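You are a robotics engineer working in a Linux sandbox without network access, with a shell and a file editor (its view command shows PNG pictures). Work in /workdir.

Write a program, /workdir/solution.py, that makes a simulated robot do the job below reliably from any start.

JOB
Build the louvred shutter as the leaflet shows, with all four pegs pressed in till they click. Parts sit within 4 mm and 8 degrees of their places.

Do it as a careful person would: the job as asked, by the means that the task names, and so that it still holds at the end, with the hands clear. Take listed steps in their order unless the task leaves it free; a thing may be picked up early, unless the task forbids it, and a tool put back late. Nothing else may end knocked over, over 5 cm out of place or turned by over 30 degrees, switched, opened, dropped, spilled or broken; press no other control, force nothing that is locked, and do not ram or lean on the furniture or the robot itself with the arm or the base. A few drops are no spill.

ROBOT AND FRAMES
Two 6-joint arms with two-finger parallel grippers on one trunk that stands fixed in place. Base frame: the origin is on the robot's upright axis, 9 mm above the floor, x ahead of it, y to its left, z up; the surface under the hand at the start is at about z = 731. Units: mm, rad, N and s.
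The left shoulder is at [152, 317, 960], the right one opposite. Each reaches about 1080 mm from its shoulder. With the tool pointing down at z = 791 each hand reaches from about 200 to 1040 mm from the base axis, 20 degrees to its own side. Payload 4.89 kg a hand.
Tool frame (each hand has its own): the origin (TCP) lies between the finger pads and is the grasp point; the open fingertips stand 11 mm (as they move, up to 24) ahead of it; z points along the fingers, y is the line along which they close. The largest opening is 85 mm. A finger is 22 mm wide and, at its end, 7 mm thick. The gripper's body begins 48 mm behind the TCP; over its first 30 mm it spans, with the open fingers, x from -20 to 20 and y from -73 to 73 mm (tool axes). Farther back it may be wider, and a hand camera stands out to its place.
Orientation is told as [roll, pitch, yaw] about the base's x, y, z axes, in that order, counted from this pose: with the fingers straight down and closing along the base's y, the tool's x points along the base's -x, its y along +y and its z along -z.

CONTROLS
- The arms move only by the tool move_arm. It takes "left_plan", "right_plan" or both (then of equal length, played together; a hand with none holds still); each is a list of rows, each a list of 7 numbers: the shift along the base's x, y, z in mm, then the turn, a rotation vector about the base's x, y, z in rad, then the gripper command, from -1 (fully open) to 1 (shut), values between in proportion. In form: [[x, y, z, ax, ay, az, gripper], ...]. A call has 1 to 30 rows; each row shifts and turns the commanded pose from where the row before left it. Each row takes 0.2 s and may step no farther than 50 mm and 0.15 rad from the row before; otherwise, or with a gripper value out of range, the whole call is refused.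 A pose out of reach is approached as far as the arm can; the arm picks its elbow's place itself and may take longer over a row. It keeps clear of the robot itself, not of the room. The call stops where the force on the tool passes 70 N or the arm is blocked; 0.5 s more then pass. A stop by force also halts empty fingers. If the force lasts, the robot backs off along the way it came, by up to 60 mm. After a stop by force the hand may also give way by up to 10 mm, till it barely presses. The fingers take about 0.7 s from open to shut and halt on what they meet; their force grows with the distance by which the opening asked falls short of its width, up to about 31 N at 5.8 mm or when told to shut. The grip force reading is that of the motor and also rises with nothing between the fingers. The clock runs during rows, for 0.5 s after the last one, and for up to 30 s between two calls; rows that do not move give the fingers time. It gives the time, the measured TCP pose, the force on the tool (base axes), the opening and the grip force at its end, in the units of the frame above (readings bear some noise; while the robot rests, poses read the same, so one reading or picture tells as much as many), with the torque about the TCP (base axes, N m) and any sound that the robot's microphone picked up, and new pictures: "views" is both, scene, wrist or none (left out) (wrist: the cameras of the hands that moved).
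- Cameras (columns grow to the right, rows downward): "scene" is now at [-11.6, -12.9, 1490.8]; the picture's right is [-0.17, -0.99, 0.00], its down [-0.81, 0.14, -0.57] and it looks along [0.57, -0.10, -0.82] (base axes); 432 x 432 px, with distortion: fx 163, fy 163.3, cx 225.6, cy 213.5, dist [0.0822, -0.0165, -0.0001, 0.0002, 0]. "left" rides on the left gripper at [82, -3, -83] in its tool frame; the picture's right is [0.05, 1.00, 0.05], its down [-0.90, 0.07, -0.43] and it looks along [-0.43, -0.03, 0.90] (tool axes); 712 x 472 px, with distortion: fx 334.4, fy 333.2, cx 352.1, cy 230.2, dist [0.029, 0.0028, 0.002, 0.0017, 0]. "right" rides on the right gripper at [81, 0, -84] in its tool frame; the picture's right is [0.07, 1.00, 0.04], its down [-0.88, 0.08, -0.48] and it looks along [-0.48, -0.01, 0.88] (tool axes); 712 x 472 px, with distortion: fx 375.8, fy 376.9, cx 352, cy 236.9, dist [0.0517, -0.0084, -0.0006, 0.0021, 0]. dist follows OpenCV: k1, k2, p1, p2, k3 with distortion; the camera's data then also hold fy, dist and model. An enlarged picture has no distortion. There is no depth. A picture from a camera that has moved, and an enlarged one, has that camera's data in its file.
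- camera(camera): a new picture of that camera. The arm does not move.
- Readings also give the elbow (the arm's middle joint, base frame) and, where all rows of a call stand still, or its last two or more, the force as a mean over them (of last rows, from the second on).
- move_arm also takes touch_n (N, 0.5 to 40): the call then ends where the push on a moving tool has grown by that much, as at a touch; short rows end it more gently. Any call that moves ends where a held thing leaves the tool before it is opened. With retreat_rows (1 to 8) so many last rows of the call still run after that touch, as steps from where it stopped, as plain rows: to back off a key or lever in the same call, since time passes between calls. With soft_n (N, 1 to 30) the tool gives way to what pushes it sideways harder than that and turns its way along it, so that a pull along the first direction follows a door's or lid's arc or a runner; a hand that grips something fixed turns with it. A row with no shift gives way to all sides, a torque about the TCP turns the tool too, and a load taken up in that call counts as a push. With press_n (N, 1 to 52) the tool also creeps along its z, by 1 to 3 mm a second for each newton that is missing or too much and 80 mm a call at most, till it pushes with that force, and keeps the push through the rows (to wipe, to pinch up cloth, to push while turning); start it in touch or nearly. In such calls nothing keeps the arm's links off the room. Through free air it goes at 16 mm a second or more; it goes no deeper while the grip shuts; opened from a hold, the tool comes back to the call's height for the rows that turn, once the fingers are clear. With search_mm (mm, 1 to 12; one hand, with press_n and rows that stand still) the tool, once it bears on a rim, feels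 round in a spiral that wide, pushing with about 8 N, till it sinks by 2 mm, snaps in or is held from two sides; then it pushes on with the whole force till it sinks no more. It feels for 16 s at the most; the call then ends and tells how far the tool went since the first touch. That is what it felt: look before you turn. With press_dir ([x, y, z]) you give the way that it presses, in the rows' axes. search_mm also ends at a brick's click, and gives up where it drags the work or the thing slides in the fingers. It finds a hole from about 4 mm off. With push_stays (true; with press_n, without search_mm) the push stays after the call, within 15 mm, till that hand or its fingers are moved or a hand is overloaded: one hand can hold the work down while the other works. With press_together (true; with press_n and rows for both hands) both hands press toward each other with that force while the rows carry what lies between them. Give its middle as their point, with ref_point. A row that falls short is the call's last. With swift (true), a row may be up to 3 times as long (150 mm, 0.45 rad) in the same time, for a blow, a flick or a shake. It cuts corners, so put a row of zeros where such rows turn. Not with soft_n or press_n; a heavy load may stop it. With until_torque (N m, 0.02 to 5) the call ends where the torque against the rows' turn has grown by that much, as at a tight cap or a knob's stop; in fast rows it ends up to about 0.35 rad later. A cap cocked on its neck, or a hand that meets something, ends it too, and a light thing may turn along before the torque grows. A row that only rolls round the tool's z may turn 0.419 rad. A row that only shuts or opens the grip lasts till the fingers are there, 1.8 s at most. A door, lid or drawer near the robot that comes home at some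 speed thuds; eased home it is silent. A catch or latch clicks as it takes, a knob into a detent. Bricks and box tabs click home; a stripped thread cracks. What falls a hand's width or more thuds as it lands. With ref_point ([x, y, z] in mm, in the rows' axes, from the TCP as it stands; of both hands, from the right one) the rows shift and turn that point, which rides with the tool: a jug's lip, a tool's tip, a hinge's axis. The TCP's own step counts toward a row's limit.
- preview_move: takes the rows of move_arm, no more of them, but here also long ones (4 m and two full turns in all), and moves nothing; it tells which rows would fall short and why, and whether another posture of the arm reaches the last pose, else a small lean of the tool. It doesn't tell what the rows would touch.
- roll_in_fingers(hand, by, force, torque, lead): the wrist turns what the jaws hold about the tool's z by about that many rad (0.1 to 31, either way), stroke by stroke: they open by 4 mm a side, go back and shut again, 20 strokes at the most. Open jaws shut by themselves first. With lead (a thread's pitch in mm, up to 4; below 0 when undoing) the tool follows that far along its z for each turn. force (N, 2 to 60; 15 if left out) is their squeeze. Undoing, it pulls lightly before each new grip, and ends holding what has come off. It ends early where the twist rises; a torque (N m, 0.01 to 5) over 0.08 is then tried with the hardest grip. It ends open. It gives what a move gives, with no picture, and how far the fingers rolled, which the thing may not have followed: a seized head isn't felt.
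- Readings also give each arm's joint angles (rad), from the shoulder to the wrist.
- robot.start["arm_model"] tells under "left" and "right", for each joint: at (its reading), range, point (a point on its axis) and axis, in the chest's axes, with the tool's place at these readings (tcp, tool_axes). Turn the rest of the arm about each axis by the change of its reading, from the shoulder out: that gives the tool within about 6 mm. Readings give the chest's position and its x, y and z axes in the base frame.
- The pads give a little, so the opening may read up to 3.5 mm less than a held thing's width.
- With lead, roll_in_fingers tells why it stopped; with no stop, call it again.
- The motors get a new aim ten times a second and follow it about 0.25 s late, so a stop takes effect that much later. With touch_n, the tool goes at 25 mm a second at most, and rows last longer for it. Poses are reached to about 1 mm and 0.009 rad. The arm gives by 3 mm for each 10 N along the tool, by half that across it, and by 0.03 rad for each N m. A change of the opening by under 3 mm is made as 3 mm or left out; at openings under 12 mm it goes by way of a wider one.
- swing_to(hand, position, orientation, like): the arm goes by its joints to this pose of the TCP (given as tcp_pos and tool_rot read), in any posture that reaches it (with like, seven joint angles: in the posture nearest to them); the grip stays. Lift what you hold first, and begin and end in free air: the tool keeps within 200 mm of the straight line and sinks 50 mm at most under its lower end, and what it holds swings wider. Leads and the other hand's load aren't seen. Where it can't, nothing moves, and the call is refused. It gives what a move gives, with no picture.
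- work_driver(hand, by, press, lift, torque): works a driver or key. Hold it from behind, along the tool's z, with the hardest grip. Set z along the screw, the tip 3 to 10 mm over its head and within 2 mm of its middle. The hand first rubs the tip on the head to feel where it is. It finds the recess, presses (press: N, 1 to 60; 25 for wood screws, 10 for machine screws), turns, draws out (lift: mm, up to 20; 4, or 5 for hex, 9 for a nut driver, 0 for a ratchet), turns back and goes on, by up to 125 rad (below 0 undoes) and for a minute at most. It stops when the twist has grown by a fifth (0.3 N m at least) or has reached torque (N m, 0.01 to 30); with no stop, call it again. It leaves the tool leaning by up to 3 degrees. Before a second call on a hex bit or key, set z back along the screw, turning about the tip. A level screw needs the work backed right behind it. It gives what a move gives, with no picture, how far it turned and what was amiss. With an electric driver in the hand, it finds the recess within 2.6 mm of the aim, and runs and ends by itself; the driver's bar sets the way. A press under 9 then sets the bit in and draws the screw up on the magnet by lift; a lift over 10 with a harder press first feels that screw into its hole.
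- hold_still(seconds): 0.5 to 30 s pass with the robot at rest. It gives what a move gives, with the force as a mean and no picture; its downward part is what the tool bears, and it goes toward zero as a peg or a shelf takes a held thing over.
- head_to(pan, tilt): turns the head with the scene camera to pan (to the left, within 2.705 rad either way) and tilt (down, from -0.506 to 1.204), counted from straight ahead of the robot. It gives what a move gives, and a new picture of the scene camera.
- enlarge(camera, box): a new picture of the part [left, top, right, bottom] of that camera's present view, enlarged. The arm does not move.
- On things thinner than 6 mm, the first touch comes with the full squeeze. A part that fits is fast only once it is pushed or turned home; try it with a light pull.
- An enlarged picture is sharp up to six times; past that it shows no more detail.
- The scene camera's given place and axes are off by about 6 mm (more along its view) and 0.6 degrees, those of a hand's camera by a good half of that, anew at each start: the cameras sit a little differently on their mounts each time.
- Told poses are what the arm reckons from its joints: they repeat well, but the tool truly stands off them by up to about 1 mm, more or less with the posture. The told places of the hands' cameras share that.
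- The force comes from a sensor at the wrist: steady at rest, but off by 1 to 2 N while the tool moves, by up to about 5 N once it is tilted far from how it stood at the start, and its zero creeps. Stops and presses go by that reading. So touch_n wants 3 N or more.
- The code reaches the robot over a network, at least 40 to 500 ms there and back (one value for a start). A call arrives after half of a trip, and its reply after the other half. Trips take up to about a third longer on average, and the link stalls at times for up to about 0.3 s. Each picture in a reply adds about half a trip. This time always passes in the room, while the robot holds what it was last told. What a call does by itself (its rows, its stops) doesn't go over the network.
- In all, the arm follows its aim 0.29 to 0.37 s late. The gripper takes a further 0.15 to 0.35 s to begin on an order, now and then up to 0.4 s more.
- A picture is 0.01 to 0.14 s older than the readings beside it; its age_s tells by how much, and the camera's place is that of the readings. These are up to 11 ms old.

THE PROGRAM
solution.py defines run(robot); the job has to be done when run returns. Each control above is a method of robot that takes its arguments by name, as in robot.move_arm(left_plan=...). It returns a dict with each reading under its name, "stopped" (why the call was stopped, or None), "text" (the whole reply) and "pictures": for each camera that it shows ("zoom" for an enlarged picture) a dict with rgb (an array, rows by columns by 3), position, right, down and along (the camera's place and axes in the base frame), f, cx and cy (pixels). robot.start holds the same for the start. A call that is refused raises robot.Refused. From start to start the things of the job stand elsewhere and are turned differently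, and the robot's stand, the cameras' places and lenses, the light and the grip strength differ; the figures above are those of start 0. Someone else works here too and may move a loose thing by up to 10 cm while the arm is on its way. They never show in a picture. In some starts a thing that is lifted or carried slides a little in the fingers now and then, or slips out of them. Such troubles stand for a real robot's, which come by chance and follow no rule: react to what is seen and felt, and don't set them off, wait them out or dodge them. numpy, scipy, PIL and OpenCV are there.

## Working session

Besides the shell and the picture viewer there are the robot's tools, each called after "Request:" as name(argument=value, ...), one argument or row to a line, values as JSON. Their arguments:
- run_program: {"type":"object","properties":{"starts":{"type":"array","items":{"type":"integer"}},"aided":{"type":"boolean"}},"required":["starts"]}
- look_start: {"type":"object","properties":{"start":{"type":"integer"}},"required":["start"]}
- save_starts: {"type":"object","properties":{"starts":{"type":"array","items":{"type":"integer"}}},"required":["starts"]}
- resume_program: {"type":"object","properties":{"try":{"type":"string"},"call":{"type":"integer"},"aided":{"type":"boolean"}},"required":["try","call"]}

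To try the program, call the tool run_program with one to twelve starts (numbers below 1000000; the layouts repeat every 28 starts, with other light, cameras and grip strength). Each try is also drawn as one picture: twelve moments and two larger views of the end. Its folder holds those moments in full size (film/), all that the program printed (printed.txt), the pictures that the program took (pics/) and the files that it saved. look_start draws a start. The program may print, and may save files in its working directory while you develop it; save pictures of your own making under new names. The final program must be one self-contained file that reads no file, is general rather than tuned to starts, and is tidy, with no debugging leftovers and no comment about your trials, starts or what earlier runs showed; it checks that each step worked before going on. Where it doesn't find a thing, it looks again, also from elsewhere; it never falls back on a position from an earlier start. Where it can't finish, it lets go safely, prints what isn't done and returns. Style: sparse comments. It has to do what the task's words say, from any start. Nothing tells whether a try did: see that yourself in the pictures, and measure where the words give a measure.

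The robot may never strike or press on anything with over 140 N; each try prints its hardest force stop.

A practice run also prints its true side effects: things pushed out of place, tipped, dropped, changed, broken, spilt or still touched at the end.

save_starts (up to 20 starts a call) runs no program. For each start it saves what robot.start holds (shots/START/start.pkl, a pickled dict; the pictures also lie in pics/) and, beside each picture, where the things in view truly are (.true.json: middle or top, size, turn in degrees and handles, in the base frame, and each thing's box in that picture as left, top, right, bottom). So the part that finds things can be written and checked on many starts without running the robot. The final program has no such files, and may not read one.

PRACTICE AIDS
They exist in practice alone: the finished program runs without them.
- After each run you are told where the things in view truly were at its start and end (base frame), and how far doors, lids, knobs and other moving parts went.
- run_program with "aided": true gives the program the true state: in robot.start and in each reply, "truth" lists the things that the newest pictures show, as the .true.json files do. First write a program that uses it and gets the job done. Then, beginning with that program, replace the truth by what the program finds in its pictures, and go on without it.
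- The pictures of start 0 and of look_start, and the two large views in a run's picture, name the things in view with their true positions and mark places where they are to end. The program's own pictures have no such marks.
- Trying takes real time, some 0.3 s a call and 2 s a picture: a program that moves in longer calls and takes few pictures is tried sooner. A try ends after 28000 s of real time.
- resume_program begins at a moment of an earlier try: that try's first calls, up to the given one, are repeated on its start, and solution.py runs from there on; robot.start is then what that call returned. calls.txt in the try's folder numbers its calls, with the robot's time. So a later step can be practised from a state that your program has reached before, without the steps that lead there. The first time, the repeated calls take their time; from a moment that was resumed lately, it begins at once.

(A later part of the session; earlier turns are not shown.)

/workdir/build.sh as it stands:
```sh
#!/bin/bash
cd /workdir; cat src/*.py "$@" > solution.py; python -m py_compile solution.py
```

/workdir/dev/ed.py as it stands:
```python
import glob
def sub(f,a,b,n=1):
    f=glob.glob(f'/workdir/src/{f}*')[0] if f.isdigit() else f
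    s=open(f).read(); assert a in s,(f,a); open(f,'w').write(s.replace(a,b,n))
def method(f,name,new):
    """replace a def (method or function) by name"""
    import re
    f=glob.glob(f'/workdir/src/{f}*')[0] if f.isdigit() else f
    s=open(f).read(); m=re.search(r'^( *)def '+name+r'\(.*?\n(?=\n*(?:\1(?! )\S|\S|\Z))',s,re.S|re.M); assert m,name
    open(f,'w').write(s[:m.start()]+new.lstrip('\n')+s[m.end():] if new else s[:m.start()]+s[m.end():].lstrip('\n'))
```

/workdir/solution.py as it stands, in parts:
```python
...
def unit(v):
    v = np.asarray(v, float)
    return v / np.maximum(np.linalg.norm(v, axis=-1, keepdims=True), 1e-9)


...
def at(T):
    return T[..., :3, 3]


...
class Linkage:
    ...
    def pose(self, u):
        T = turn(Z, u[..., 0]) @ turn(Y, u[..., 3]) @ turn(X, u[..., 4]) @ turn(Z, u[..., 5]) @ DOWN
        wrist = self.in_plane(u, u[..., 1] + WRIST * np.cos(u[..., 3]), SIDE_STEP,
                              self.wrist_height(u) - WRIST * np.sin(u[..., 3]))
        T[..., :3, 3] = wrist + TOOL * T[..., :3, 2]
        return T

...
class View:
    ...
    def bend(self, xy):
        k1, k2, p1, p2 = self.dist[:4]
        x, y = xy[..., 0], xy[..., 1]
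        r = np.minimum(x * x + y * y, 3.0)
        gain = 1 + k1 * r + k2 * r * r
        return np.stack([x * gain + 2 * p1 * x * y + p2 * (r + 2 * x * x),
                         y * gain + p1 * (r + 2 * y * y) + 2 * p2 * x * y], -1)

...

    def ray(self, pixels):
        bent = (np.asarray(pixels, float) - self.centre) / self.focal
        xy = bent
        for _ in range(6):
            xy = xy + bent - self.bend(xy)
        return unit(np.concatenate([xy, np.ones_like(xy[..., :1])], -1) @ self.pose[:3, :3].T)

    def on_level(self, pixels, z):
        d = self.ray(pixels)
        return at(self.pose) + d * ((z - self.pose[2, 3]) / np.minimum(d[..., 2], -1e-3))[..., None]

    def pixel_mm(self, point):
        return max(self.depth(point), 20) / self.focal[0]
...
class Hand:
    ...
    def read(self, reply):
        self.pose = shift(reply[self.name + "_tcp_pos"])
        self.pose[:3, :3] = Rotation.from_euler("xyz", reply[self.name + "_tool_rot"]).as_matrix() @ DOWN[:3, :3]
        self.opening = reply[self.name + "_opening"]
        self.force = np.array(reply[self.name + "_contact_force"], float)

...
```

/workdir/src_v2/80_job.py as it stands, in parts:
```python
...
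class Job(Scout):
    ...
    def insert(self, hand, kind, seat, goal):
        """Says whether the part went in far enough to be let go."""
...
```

```bash
cd /workdir && cat src/50_seeing.py
```

```text
# ------------------------------------------------------------------ seeing

def harmonics(angle, signed):
    return np.stack([f(n * angle) for n in ((1, 3) if signed else (2, 4)) for f in (np.cos, np.sin)], -1) * (0.8, 0.8, 0.6, 0.6)


def edge_field(image, colour):
    """Strength and direction of edges: those that lead out of a colour, or any if none is given."""
    values = colour(image)[..., None] if colour else np.log(image + 20)
    gx, gy = (ndimage.gaussian_filter(values, (1, 1, 0), order) for order in ((0, 1, 0), (1, 0, 0)))
    if colour:
        strength = np.hypot(gx, gy)
        return harmonics(np.arctan2(-gy, -gx)[..., 0], True) * strength / np.hypot(strength, 0.15)
    gx, gy = (g - ndimage.gaussian_filter(g, (1.5, 1.5, 0)) for g in (gx, gy))
    double = ndimage.gaussian_filter(np.stack([(gx * gx - gy * gy).sum(-1), 2 * (gx * gy).sum(-1)], -1), (0.7, 0.7, 0))
    return harmonics(heading(double) / 2, False) * (length(double) / (length(double) + 0.0015))[..., None]


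def sweep(views, shape, stances, centre, half, cell, block=400, apart=30, others=(), by_colour=True):
    """Slides the shape, in each stance, over a level area. Gives (score, pose) of the best places."""
    eye, count = at(views[0].pose), np.maximum(np.ceil(2 * np.ones(2) * half / block), 1).astype(int)
    colour = shape.colour if by_colour else None
    side = np.ceil(2 * np.ones(2) * half / count / cell).astype(int)
    reach = max(length(box.corners()).max() for box in shape.boxes)
    slant = (length((centre - eye)[:2]) + np.max(half)) / (eye[2] - centre[2])
    pad = int(reach * np.hypot(1, min(slant, 1.5)) / cell) + 3
    origin = centre - cell * np.r_[side * count / 2 + pad, 0]
    columns, rows = side * count + 2 * pad
    ground = origin + cell * np.stack([*np.meshgrid(np.arange(columns), np.arange(rows)), np.zeros((rows, columns))], -1)
    field, best_margin = np.zeros((rows, columns, 4), np.float32), np.zeros((rows, columns))
    for view in views:
        pixels = view.project(ground)
        margin = ndimage.distance_transform_cdt(np.pad(view.sees(ground, others), 1))[1:-1, 1:-1]
        smooth = cv2.GaussianBlur(view.image, None, max(0.4 * cell / view.pixel_mm(centre), 0.5))
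        use = margin > np.maximum(best_margin, 2)
        field[use], best_margin[use] = edge_field(view.sample(pixels, smooth), colour)[use], margin[use]

    def dropped(points):
        return (eye + (points - eye) * ((centre[2] - eye[2]) / np.minimum(points[:, 2] - eye[2], -1))[:, None])[:, :2]

    scores = np.zeros((count[1] * side[1], count[0] * side[0]), np.float32)
    choice = np.zeros(scores.shape, int)
    for i, j in grid(range(count[0]), range(count[1])).astype(int) * side:
        window = np.ascontiguousarray(field[j:j + side[1] + 2 * pad, i:i + side[0] + 2 * pad])
        middle = origin[:2] + cell * (np.array((i, j)) + side / 2 + pad)
        here = np.s_[j:j + side[1], i:i + side[0]]
        for k, stance in enumerate(stances if window.any() else ()):
            pose = shift((*middle, 0)) @ stance
            p, along, out = np.swapaxes(shape.outline(place(inv(pose), eye)), 0, 1)
            spots, normals = edge_normals(lambda q: dropped(place(pose, q)), p, along, out)
            spots = np.clip((spots - middle) / cell + pad, 0, 2 * pad).round().astype(int)
            low, high = spots.min(0), spots.max(0)
            kernel = np.zeros((*(high - low + 1)[::-1], 4), np.float32)
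            np.add.at(kernel, tuple((spots - low).T[::-1]), harmonics(heading(normals), colour) / len(p))
            score = cv2.matchTemplate(window[low[1]:high[1] + side[1], low[0]:high[0] + side[0]], kernel, cv2.TM_CCORR)
            choice[here][score > scores[here]] = k
            scores[here] = np.maximum(scores[here], score)
    peaks = np.argwhere((scores == ndimage.maximum_filter(scores, int(2 * apart / cell) | 1)) & (scores > 0.1))
    peaks = sorted(peaks, key=lambda ji: -scores[tuple(ji)])[:80]
    return [(scores[j, i], shift(ground[j + pad, i + pad] * (1, 1, 0)) @ stances[choice[j, i]]) for j, i in peaks]


def edge_normals(project, points, along, out):
    spots = project(points)
    normals = unit(project(points + 0.2 * along) - spots)[:, ::-1] * (1, -1)
    return spots, normals * np.sign((normals * (project(points + 0.2 * out) - spots)).sum(-1, keepdims=True))


class Match:
    """Where a view shows the edges of a shape that is expected within reach mm of a pose."""

    def __init__(self, view, shape, pose, reach, others=()):
        edges = shape.outline(place(inv(pose), at(view.pose)))
        for sideways in (-1.5, 1.5):
            edges = edges[view.sees(place(pose, edges[:, 0] + sideways * edges[:, 2]), others)]
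        self.view, self.points, self.outward, self.sought = view, edges[:, 0], edges[:, 2], len(edges)
        spots, self.normals = edge_normals(lambda q: view.project(place(pose, q)), *np.swapaxes(edges, 0, 1))
        self.scale = np.maximum(view.depth(place(pose, self.points)), 20) / view.focal[0]
        pitch = np.maximum(reach / self.scale / 8, 0.5)
        steps = np.arange(-14, 15)
        across = (pitch[:, None] * self.normals)[:, None, None]
        lines = spots[:, None, None] + across * steps[:, None] + across[..., ::-1] * (1, -1) * np.arange(-2, 3)[:, None, None]
        profile = view.sample(lines).mean(1)
        slope = length(ndimage.gaussian_filter1d(profile, 1, 1, 1))
        contrast = np.maximum(slope - ndimage.uniform_filter1d(slope, 15, 1), 0) / (length(profile) + 20)
        merit = contrast / (contrast + 0.03) * (slope == ndimage.maximum_filter1d(slope, 3, 1))
        if shape.colour:
            inside = shape.colour(profile)
            inside = np.exp(2 * (inside - inside.max(1, keepdims=True))) if shape.colour is white else inside
            step = np.roll(inside, 3, 1) - np.roll(inside, -3, 1) * (0.6 if shape.colour is teal else 1)
            merit *= np.clip(step + 0.6 * (shape.colour is reddish), 0, 1)
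        k = np.argmax((merit * np.exp(-(steps / 10) ** 2))[:, 4:-4], 1) + 4
        n = np.arange(len(k))
        before, peak, after = slope[n, k - 1], slope[n, k], slope[n, k + 1]
        fine = np.clip(0.5 * (after - before) / np.maximum(2 * peak - before - after, 1e-6), -0.5, 0.5)
        self.pixels = spots + self.normals * (pitch * (steps[k] + fine))[:, None]
        self.trust = ramp(merit[n, k], 0.1, 0.35) * view.inside(self.pixels)
        self.blur = 0.25 + 0.35 * self.scale

    def misses(self, pose, camera=None):
        """Distances from the found edges, in units of their accuracy."""
        return ((self.view.project(place(pose, self.points), camera) - self.pixels) * self.normals).sum(-1) * self.scale / self.blur

    def agreeing(self, pose, camera=None):
        return self.trust * np.exp(-(self.misses(pose, camera) / 2) ** 2)


def solve(misses, trust, spread, start, softness):
    """Robust least squares with a prior of the given spread around zero."""
    x = start.copy()
    for _ in range(4):
        r = misses(x)
        J = np.stack([(misses(x + 0.001 * step) - r) / 0.001 for step in np.diag(spread)], 1)
        w = 0.2 * trust / (1 + (r / softness) ** 2) ** 2
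        x -= spread * np.linalg.solve(J.T @ (w[:, None] * J) + np.eye(len(x)), J.T @ (w * r) + x / spread)
    return x


def fit(views, shape, pose, spread, reach=6, others=()):
    """Lays the shape on its edges. The spread tells how far it may be off, along and about its own axes.

    Gives the pose and the share of its visible outline that the views confirm, marked down for each end that they don't.
    """
    spread, d = np.array(spread, float), np.zeros(6)
    shape = STRIP_ON_EDGE if shape is STRIP and abs(pose[2, 1]) > 0.8 else shape
    for width in np.geomspace(max(reach, 1.2), 1.2, 3 + (reach > 3) + (reach > 8)):
        matches = [Match(view, shape, nudged(pose, d), width, others) for view in views]
        if sum(m.sought for m in matches) < 12:
            return pose, 0.0
        d = solve(lambda x: np.concatenate([m.misses(nudged(pose, x)) for m in matches]),
                  np.concatenate([m.trust for m in matches]), spread, d,
                  np.maximum(width / np.concatenate([m.blur for m in matches]), 2.5))
    pose = nudged(pose, d)
    support = np.concatenate([m.agreeing(pose) for m in matches]).mean()
    matches = [Match(view, shape, pose, 3.5, others) for view in views if shape.ends]
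    for end in shape.ends:
        trust = np.concatenate([m.trust[m.outward @ end > 0.3] for m in matches])
        support *= np.interp(trust.mean(), (0.1, 0.4), (0.5, 1)) if len(trust) > 2 else 1
    return pose, support


def ranked(views, shape, found, others=()):
    """Some (pose, support) pairs, the likeliest first. A pose that shows little of the shape counts for less."""
    def merit(pose, support):
        return support * np.sqrt(sum(Match(view, shape, pose, 1.2, others).agreeing(pose).sum() for view in views))

    return sorted(found, key=lambda pair: -merit(*pair))


def sliding(shape, normal, play, wobble=0.6, rise=0.6):
    """The spread of a shape that can slide and turn on a plane, given by its normal in the shape's axes."""
    across = abs(normal) > 0.7
    levers = length(np.cross(np.eye(3)[:, None], shape.hull)).max(1)
    spread = np.r_[np.where(across, rise, play), np.where(across, play, wobble) / levers]
    return spread * (1, 1, 1, 1, 1, FIXED if shape is PEG else 1)


def distinct(shape, found):
    """Of (merit, pose) pairs, those that do not lie in a better one."""
    kept = []
    for merit, pose in sorted(found, key=lambda f: -f[0]):
        if all(box.distance(at(pose)) > 6 for _, other in kept for box in Part(shape, other).boxes()):
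            kept.append((merit, pose))
    return kept


def best_fit(views, shape, poses, spread, reach, others=(), enough=1):
    best = None, -1.0
    for pose in poses:
        best = max(fit(views, shape, pose, spread, reach, others), best, key=lambda found: found[1])
        if best[1] > enough:
            break
    return best


def adjust_mount(sightings, frame, frame_spread, mount_spread):
    """The frame pose and the camera's correction that explain all (view, fitted pose) pairs, and the least support."""
    matches = [Match(view, FRAME, pose, 1.2) for view, pose in sightings]
    spread = np.r_[frame_spread, mount_spread]
    x = np.zeros(12)
    for softness in (200, 6, 3):
        x = solve(lambda x: np.concatenate([m.misses(nudged(frame, x), nudged(m.view.told, x[6:])) for m in matches]),
                  0.3 * np.concatenate([m.trust for m in matches]), spread, x, softness)
    frame = nudged(frame, x)
    return frame, x[6:], min(m.agreeing(frame, nudged(m.view.told, x[6:])).sum() / max(m.sought, 1) for m in matches)


def stands_out(views, pose, others):
    """Near 1 where a peg's outline encloses something redder than what lies on every side of it."""
    view = min(views, key=lambda v: length(v.project(at(pose)) / v.size - 0.5))
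    p, _, out = np.swapaxes(PEG.outline(place(inv(pose), at(view.pose))), 0, 1)
    seen = view.sees(place(pose, p - 2 * out), others)
    if seen.sum() < 20:
        return 0.0
    p, out = p[seen], out[seen]
    inner, *outer = (view.sample(view.project(place(pose, p + k * out))) for k in (-2, 2.5, 6))
    redder = np.clip((reddish(inner) - reddish(np.array(outer))) / 0.4, -1, 1).mean(0)
    sides = np.maximum(out @ out[::4].T, 0) ** 4
    return ramp((redder @ sides / sides.sum(0)).min(), -0.3, 0.9) * ramp(inner[:, 0], 25, 50).mean()


def peg_hints(views, table, centre, half, others):
    """Gives (merit, pose) of what looks like a lying or standing peg."""
    lying = flat_pose((0, 0, table + 12), np.radians(np.arange(0, 360, 15))) @ turn(Y, np.pi / 2)
    found = []
    for shape, stances, level in ((PEG, lying, 12), (KNOB, [shift((0, 0, table + 31))], 43)):
        hits = sweep(views, shape, stances, np.r_[centre[:2], table + level], half, 1.5, 260, 10, others)
        hits = sorted(((score * stands_out(views, pose, others), pose) for score, pose in hits), key=lambda h: -h[0])
        for merit, pose in hits[:10]:
            pose, support = fit(views, PEG, pose, (2, 2, 2, 0.15, 0.15, FIXED), 2, others)
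            found.append((support * np.sqrt(merit * stands_out(views, pose, others)), pose))
    return found


def level_grid(centre, half, cell):
    return centre + np.stack(np.meshgrid(*(np.arange(-h, h, cell) for h in np.ones(2) * half), 0.0), -1)[:, :, 0]


def specks(view, centre, half, others):
    """Gives (merit, point) of small brown things that stand out from a level, even a brown one. Grain and seams don't."""
    ends = (14 * turn(Z, np.arange(12) * np.pi / 12)[:, :2, 0]).round().astype(int)
    strokes = [cv2.line(np.zeros((29, 29), np.uint8), (14 + end).tolist(), (14 - end).tolist(), 1) for end in ends]

    def jutting(values):
        return np.min([cv2.morphologyEx(values, cv2.MORPH_TOPHAT, stroke) for stroke in strokes], 0)

    ground = level_grid(centre, half, 2)
    colours = view.sample(view.project(ground))
    shade = cv2.GaussianBlur(np.log(colours + 20), None, 0.8)
    merit = jutting(cv2.GaussianBlur(np.minimum(length(jutting(shade) + jutting(-shade)), 0.5), None, 3))
    peaks = (merit == ndimage.maximum_filter(merit, 15)) & (merit > 0.14) & view.sees(ground, others)
    merit *= ramp(ndimage.percentile_filter(reddish(colours), 75, 7), 0, 0.7)
    return list(zip(merit[peaks], ground[peaks]))


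def peg_close_up(view, centre, half, others):
    """The most peg-like thing near a point: its pose, but for its distance, and its merit."""
    lying = flat_pose(centre[2] * Z, np.radians(np.arange(0, 360, 7.5))) @ turn(Y, np.pi / 2)
    best = None, 0.0
    for by_colour, (shape, stances) in itertools.product((False, True), ((PEG, lying), (KNOB, [shift((centre[2] - 12) * Z)]))):
        for _, pose in sweep([view], shape, stances, centre, half, 0.6, 100, 2, others, by_colour)[:3]:
            pose, support = fit([view], PEG, pose, (8, 8, 8, 0.25, 0.25, FIXED), 2, others)
            merit = support * (0.7 + 0.3 * stands_out([view], pose, others))
            best = max(best, (pose, merit), key=lambda b: b[1])
    return best


def patches(views, colour, centre, half, others):
    """Middles of the areas of a colour on a level, largest first."""
    ground = level_grid(centre, half, 3)
    mask = np.any([view.sees(ground, others) & (colour(view.sample(view.project(ground))) > 0.8) for view in views], 0)
    labels, count = ndimage.label(ndimage.binary_dilation(mask, iterations=7))
    groups = sorted((ground[mask & (labels == k + 1)] for k in range(count)), key=len, reverse=True)
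    return [np.percentile(group, (2, 98), axis=0).mean(0) for group in groups if len(group) > 40]


def surplus(view, colour, known):
    """1 where a picture shows the colour and no known box accounts for it, -1 where it shows another."""
    covered = np.zeros(view.image.shape[:2], np.uint8)
    for box in known:
        if view.depth(box.corners()).min() > 20:
            cv2.fillConvexPoly(covered, cv2.convexHull(view.project(box.corners()).round().astype(np.int32)), 1)
    covered = cv2.dilate(covered, np.ones((5, 5), np.uint8))
    return np.where(colour(view.image) > 0.5, 1 - 0.9 * covered, -ramp(view.image.max(-1), 10, 40)).astype(np.float32)


def fill_silhouettes(views, shape, centre, known, others, rng):
    """Poses, in any attitude above a point of the table, in which the shape covers most surplus colour."""
    cell, size = 3, np.array((140, 140, 40))
    origin = centre - cell * np.r_[size[:2] / 2, 2]
    voxels = origin + cell * np.moveaxis(np.indices(size, np.float32), 0, -1)
    values = np.stack([view.sample(view.project(voxels), surplus(view, shape.colour, known)) * view.sees(voxels, others)
                       for view in views], -1)
    values[voxels[..., 2] < centre[2]] = -2
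    for box in others:
        low, high = np.clip((np.percentile(box.corners(), (0, 100), axis=0) - origin) / cell + 1, 0, size).astype(int)
        near = tuple(map(slice, low, high))
        values[near][box.distance(voxels[near]) < 0] = -0.7
    half = shape.boxes[0].half
    body = grid(*((np.arange(n) + 0.5) * 2 / n - 1 for n in np.ceil(half ** 0.6 / 1.1 - 1).astype(int))) * half
    laid = turn(Z, np.pi / 2 * half.argmax())
    eyes = np.array([at(view.pose) for view in views])

    def poses(u):
        return flat_pose(u[:, :3], u[:, 3]) @ turn(Y, u[:, 4]) @ turn(X, u[:, 5]) @ laid

    def cover(T):
        index = np.clip(((place(T, body) - origin) / cell).round().astype(int), 0, size - 1)
        areas = abs(unit(eyes - at(T)[:, None]) @ T[:, :3, :3]) @ (half.min() / half)
        return (values[tuple(np.moveaxis(index, -1, 0))].mean(1) * areas).mean(1)

    odds = np.maximum(values.mean(-1), 1e-3).ravel().astype(float) ** 3
    found = []
    for _ in range(5):
        u = np.c_[voxels.reshape(-1, 3)[rng.choice(len(odds), 3000, p=odds / odds.sum())], rng.normal(0, (9, 0.15, 9), (3000, 3))]
        for heat in np.geomspace(1, 0.05, 22):
            u = u[np.argsort(-cover(poses(u)))[:60]]
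            u = np.r_[u, np.repeat(u, 10, 0) + heat * rng.normal(0, (12, 12, 10, 0.12, 0.1, 0.6), (600, 6)) * rng.random((600, 1))]
        found.append(poses(u[:1]))
    return [T[0] for T in found if cover(T)[0] > 0.1]
```

```bash
cd /workdir && ./build.sh && wc solution.py && python - <<'E'
import ast,re,collections
s=open('solution.py').read()
t=ast.parse(s)
names=set()
for n in ast.walk(t):
    if isinstance(n,(ast.FunctionDef,ast.ClassDef)): names.add(n.name)
    if isinstance(n,ast.Name) and isinstance(n.ctx,ast.Store): names.add(n.id)
    if isinstance(n,ast.Attribute) and isinstance(n.ctx,ast.Store): names.add(n.attr)
    if isinstance(n,ast.arg): names.add(n.arg)
print([n for n in names if len(re.findall(r'\b'+n+r'\b',s))<2])
# unused args / locals per function
for f in ast.walk(t):
    if isinstance(f,ast.FunctionDef):
        loads={n.id for n in ast.walk(f) if isinstance(n,ast.Name) and isinstance(n.ctx,ast.Load)}
        st={n.id for n in ast.walk(f) if isinstance(n,ast.Name) and isinstance(n.ctx,ast.Store)}|{a.arg for a in f.args.args}
        u=st-loads-{'_','self'}
        if u: print(f.name,u)
print(max(map(len,s.splitlines())))
E
grep -n "#" solution.py | grep -v "# ---"; grep -n "truth\|open(\|print(" solution.py; cp -r src src_v7
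```

```text
  2082  13539 109205 solution.py
['on_level']
154
164:STEEPEST = 1.38  # keeps the elbows ahead of the trunk
165:SECTOR = 0.7  # keeps the arms near the work and off whatever stands beside the robot
1010:        move, rotation = move.round(), rotation * (length(rotation) > 0.006)  # the arm takes no finer steps
1070:        self.built = []  # posed in the frame's axes
1072:        self.grips = []  # those tried since the last part went home
1073:        self.barren = []  # where a close look showed no peg
1834:        seat = frame @ seat @ shift(-0.7 * X)  # a seated slat leans on one wall of its slot
1892:        beside = -0.5 * at(seats[0]) * Y * (kind is STRIPS)  # a strip right above its rail would hide it
2075:        print(f"Stopped: {reason}.")
2078:            print(f"Not done: {len(job.open_seats(kind))} of the {len(kind.seats)} {kind.name}s.")
2082:        print(f"The hands are not clear: {reason}.")
```

```bash
cd /workdir && grep -n "\.ray(\|on_level" solution.py dev/debug.py dev/mock.py; python - <<'E'
import sys; sys.path.insert(0,'dev')
from ed import *
sub('30','''    def ray(self, pixels):
        bent = (np.asarray(pixels, float) - self.centre) / self.focal
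        xy = bent
        for _ in range(6):
            xy = xy + bent - self.bend(xy)
        return unit(np.concatenate([xy, np.ones_like(xy[..., :1])], -1) @ self.pose[:3, :3].T)

    def on_level(self, pixels, z):
        d = self.ray(pixels)
        return at(self.pose) + d * ((z - self.pose[2, 3]) / np.minimum(d[..., 2], -1e-3))[..., None]

''','')
E
./build.sh; grep -n "\.ray(\|on_level" solution.py; rm -rf src_v7; cp -r src src_v7; cat dev/debug.py | head -70
```

```text
solution.py:325:    def on_level(self, pixels, z):
solution.py:326:        d = self.ray(pixels)


import time as _time, pickle as _pickle, traceback as _tb, sys as _sys
np.set_printoptions(precision=1,suppress=True,linewidth=220)
_f=open('log.txt','w'); _t0=_time.time(); _S=dict(n=0,clock=0,job=None,pic=0,truth=None,depth=0)
def LOG(*a): print(f"[{_S['n']} {_S['clock']:.0f}s r{_time.time()-_t0:.0f}]",*a,file=_f,flush=True)
_NAMES={id(v):k for k,v in list(globals().items()) if isinstance(v,(Solid,Turned))}
def _pose(T): return f"{at(T)} r{np.degrees(Rotation.from_matrix(T[:3,:3]).as_rotvec())}"
class _Spy:
    def __init__(s,r): s._r=r; s.start=r.start; s.Refused=r.Refused
    def __getattr__(s,name):
        f=getattr(s._r,name)
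        def call(**k):
            rep=f(**k); _S['n']+=1; _S['clock']=rep.get('clock',_S['clock'])
            if 'truth' in rep and rep.get('pictures'): _S['truth']=rep['truth']
            odd=[l for l in rep['text'].split('\n') if not l.startswith(('clock','left','right','chest','head','stopped'))] if name=='move_arm' else []
            if rep.get('stopped') or odd:
                h='left' if 'left_plan' in k else 'right'
                LOG('  !',h,(rep.get('stopped') or '').replace('the force on the tool changed by as much as was asked; the commanded pose now lies on the row\'s line, as far along as the tool got','touch')[:200],odd or '','F',rep.get(h+'_contact_force'),'op',rep.get(h+'_opening'))
            return rep
        return call
_fit=fit
_WHO=set(Job.__dict__)|set(Scout.__dict__)
def fit(views,shape,pose,spread,reach=6,others=()):
    P,sup=_fit(views,shape,pose,spread,reach,others); who=_sys._getframe(1).f_code.co_name
    if who in _WHO and not who.startswith(('spot_','refine_')): _note(who,views,shape,pose,P,sup,others); _S['sup']=sup; _S['P0']=pose
    return P,sup
_best=best_fit
def best_fit(views,shape,poses,spread,reach,others=(),*a):
    poses=list(poses); P,sup=_best(views,shape,poses,spread,reach,others,*a); who=_sys._getframe(1).f_code.co_name
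    if P is not None and who in _WHO and who!='spot_slats': _note(who,views,shape,poses[0],P,sup,others)
    return P,sup
def _pack(v): return dict(v.__dict__,image=cv2.imencode('.jpg',v.image.astype(np.uint8),[1,97,cv2.IMWRITE_JPEG_SAMPLING_FACTOR,0x111111])[1].tobytes(),blinds=[(b.pose,b.half) for b in v.blinds])
def _note(who,views,shape,pose,P,sup,others):
    nm=_NAMES.get(id(shape),'WORK'); tr=''
    c=[t for t in _S['truth'] or [] if t['name'].endswith(nm.lower())]
    if c: tr='true '+str(min((place(inv(P),np.array(t['centre'])) for t in c),key=length))
    if who in('calibrate','spot_frame','find_leaflet','find_board') and sup>.5: return
    LOG('  fit',who,nm,f'{sup:.2f}','d',_pose(inv(pose)@P),tr); j=_S['job']
    _pickle.dump(dict(who=who,shape=nm,views=[_pack(v) for v in views],pose=pose,P=P,sup=sup,others=[(b.pose,b.half) for b in others],truth=_S['truth'],table=j.table,
        parts=[(_NAMES[id(p.shape)],p.pose) for p in j.parts()],built=[(_NAMES[id(p.shape)],p.pose) for p in j.built],hands=[(h.pose,h.opening,h.hold if h.load else None) for h in j.hands]),open(f"f{_S['n']:03d}_{who}.pkl",'wb'))
def _wrap(cls,name,after):
    f=getattr(cls,name,None)
    if not f: return
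    def g(self,*a,**k):
        try: r=f(self,*a,**k)
        except (Setback,_S['Refused']) as e:
            if not getattr(e,'told',0): LOG('SETBACK' if not isinstance(e,OutOfSight) else 'unseen',name,e); e.told=1
            raise
        t=after(self,r,*a,**k)
        if t is not None: LOG(name,t)
        return r
    setattr(cls,name,g)
def _feel(h,r,T,*a,**k):
    j=_S['job']; return f"left {at(T)-at(h.pose)} F{h.force}"+(f" load {at(inv(j.frame.pose)@h.pose@h.hold)}" if h.load else '')
def _tilt(T): return f'tilt {np.degrees(np.arccos(-T[2,2])):.0f} cam {T[:3,0]}'
_wrap(Hand,'feel',_feel)
_wrap(Hand,'play',lambda h,r,*a,**k:f"PRESS {at(h.pose)} F{h.force} op {h.opening} "+str({q:r[q] for q in r if not q.startswith(('left','right','chest','head','text','truth','pictures','clock'))}) if 'press_n' in k else None)
_wrap(Hand,'jaws',lambda h,r,o:f'{h.name} {o:.0f} -> {h.opening} at {at(h.pose)} {_tilt(h.pose)}')
_wrap(Bench,'__init__',lambda j,r,*a:_S.update(job=j))
_wrap(Job,'survey',lambda j,r:f"{_pose(j.frame.pose)} loose {[_NAMES[id(p.shape)][:2] for p in j.loose]} {[_NAMES[id(k)] for k in j.fixtures]}")
_wrap(Job,'find',lambda j,r,sh:f"{_NAMES[id(sh)]} missing {j.missing(sh)} "+' '.join(str(at(p.pose).round().astype(int)) for p in j.of_kind(sh)))
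_wrap(Job,'plan_pick',lambda j,r,kind,seats:f"{r[0].name} {at(r[1].pose)} grasp {r[2]} {at(kind.grasps[r[2]])} w{kind.widths[r[2]]} {_tilt(r[1].pose@kind.grasps[r[2]])}")
_wrap(Job,'plan_handover',lambda j,r,*a:f"{_pose(r[0])} {r[1:]}")
_wrap(Job,'fill',lambda j,r:f"DONE {len(j.built)}")
_wrap(Job,'haul',lambda j,r,p,m:f"{_NAMES[id(p.shape)]} {m} -> {j.hauled[p]}")
def _stray(j,r,views,shape,near):
    P=r if r is not None else shift(j.above(near,0)); _note('stray',views,shape,shift(j.above(near,0)),P,_fit(views,shape,P,np.full(6,1e-3),1.2,j.boxes())[1],j.boxes()); return 'none' if r is None else _pose(r)
_wrap(Job,'stray',_stray)
for _n in('travel','grip','peer','pick','bring','regroup','withdraw'): _wrap(Job,_n,lambda *a,**k:None)
```

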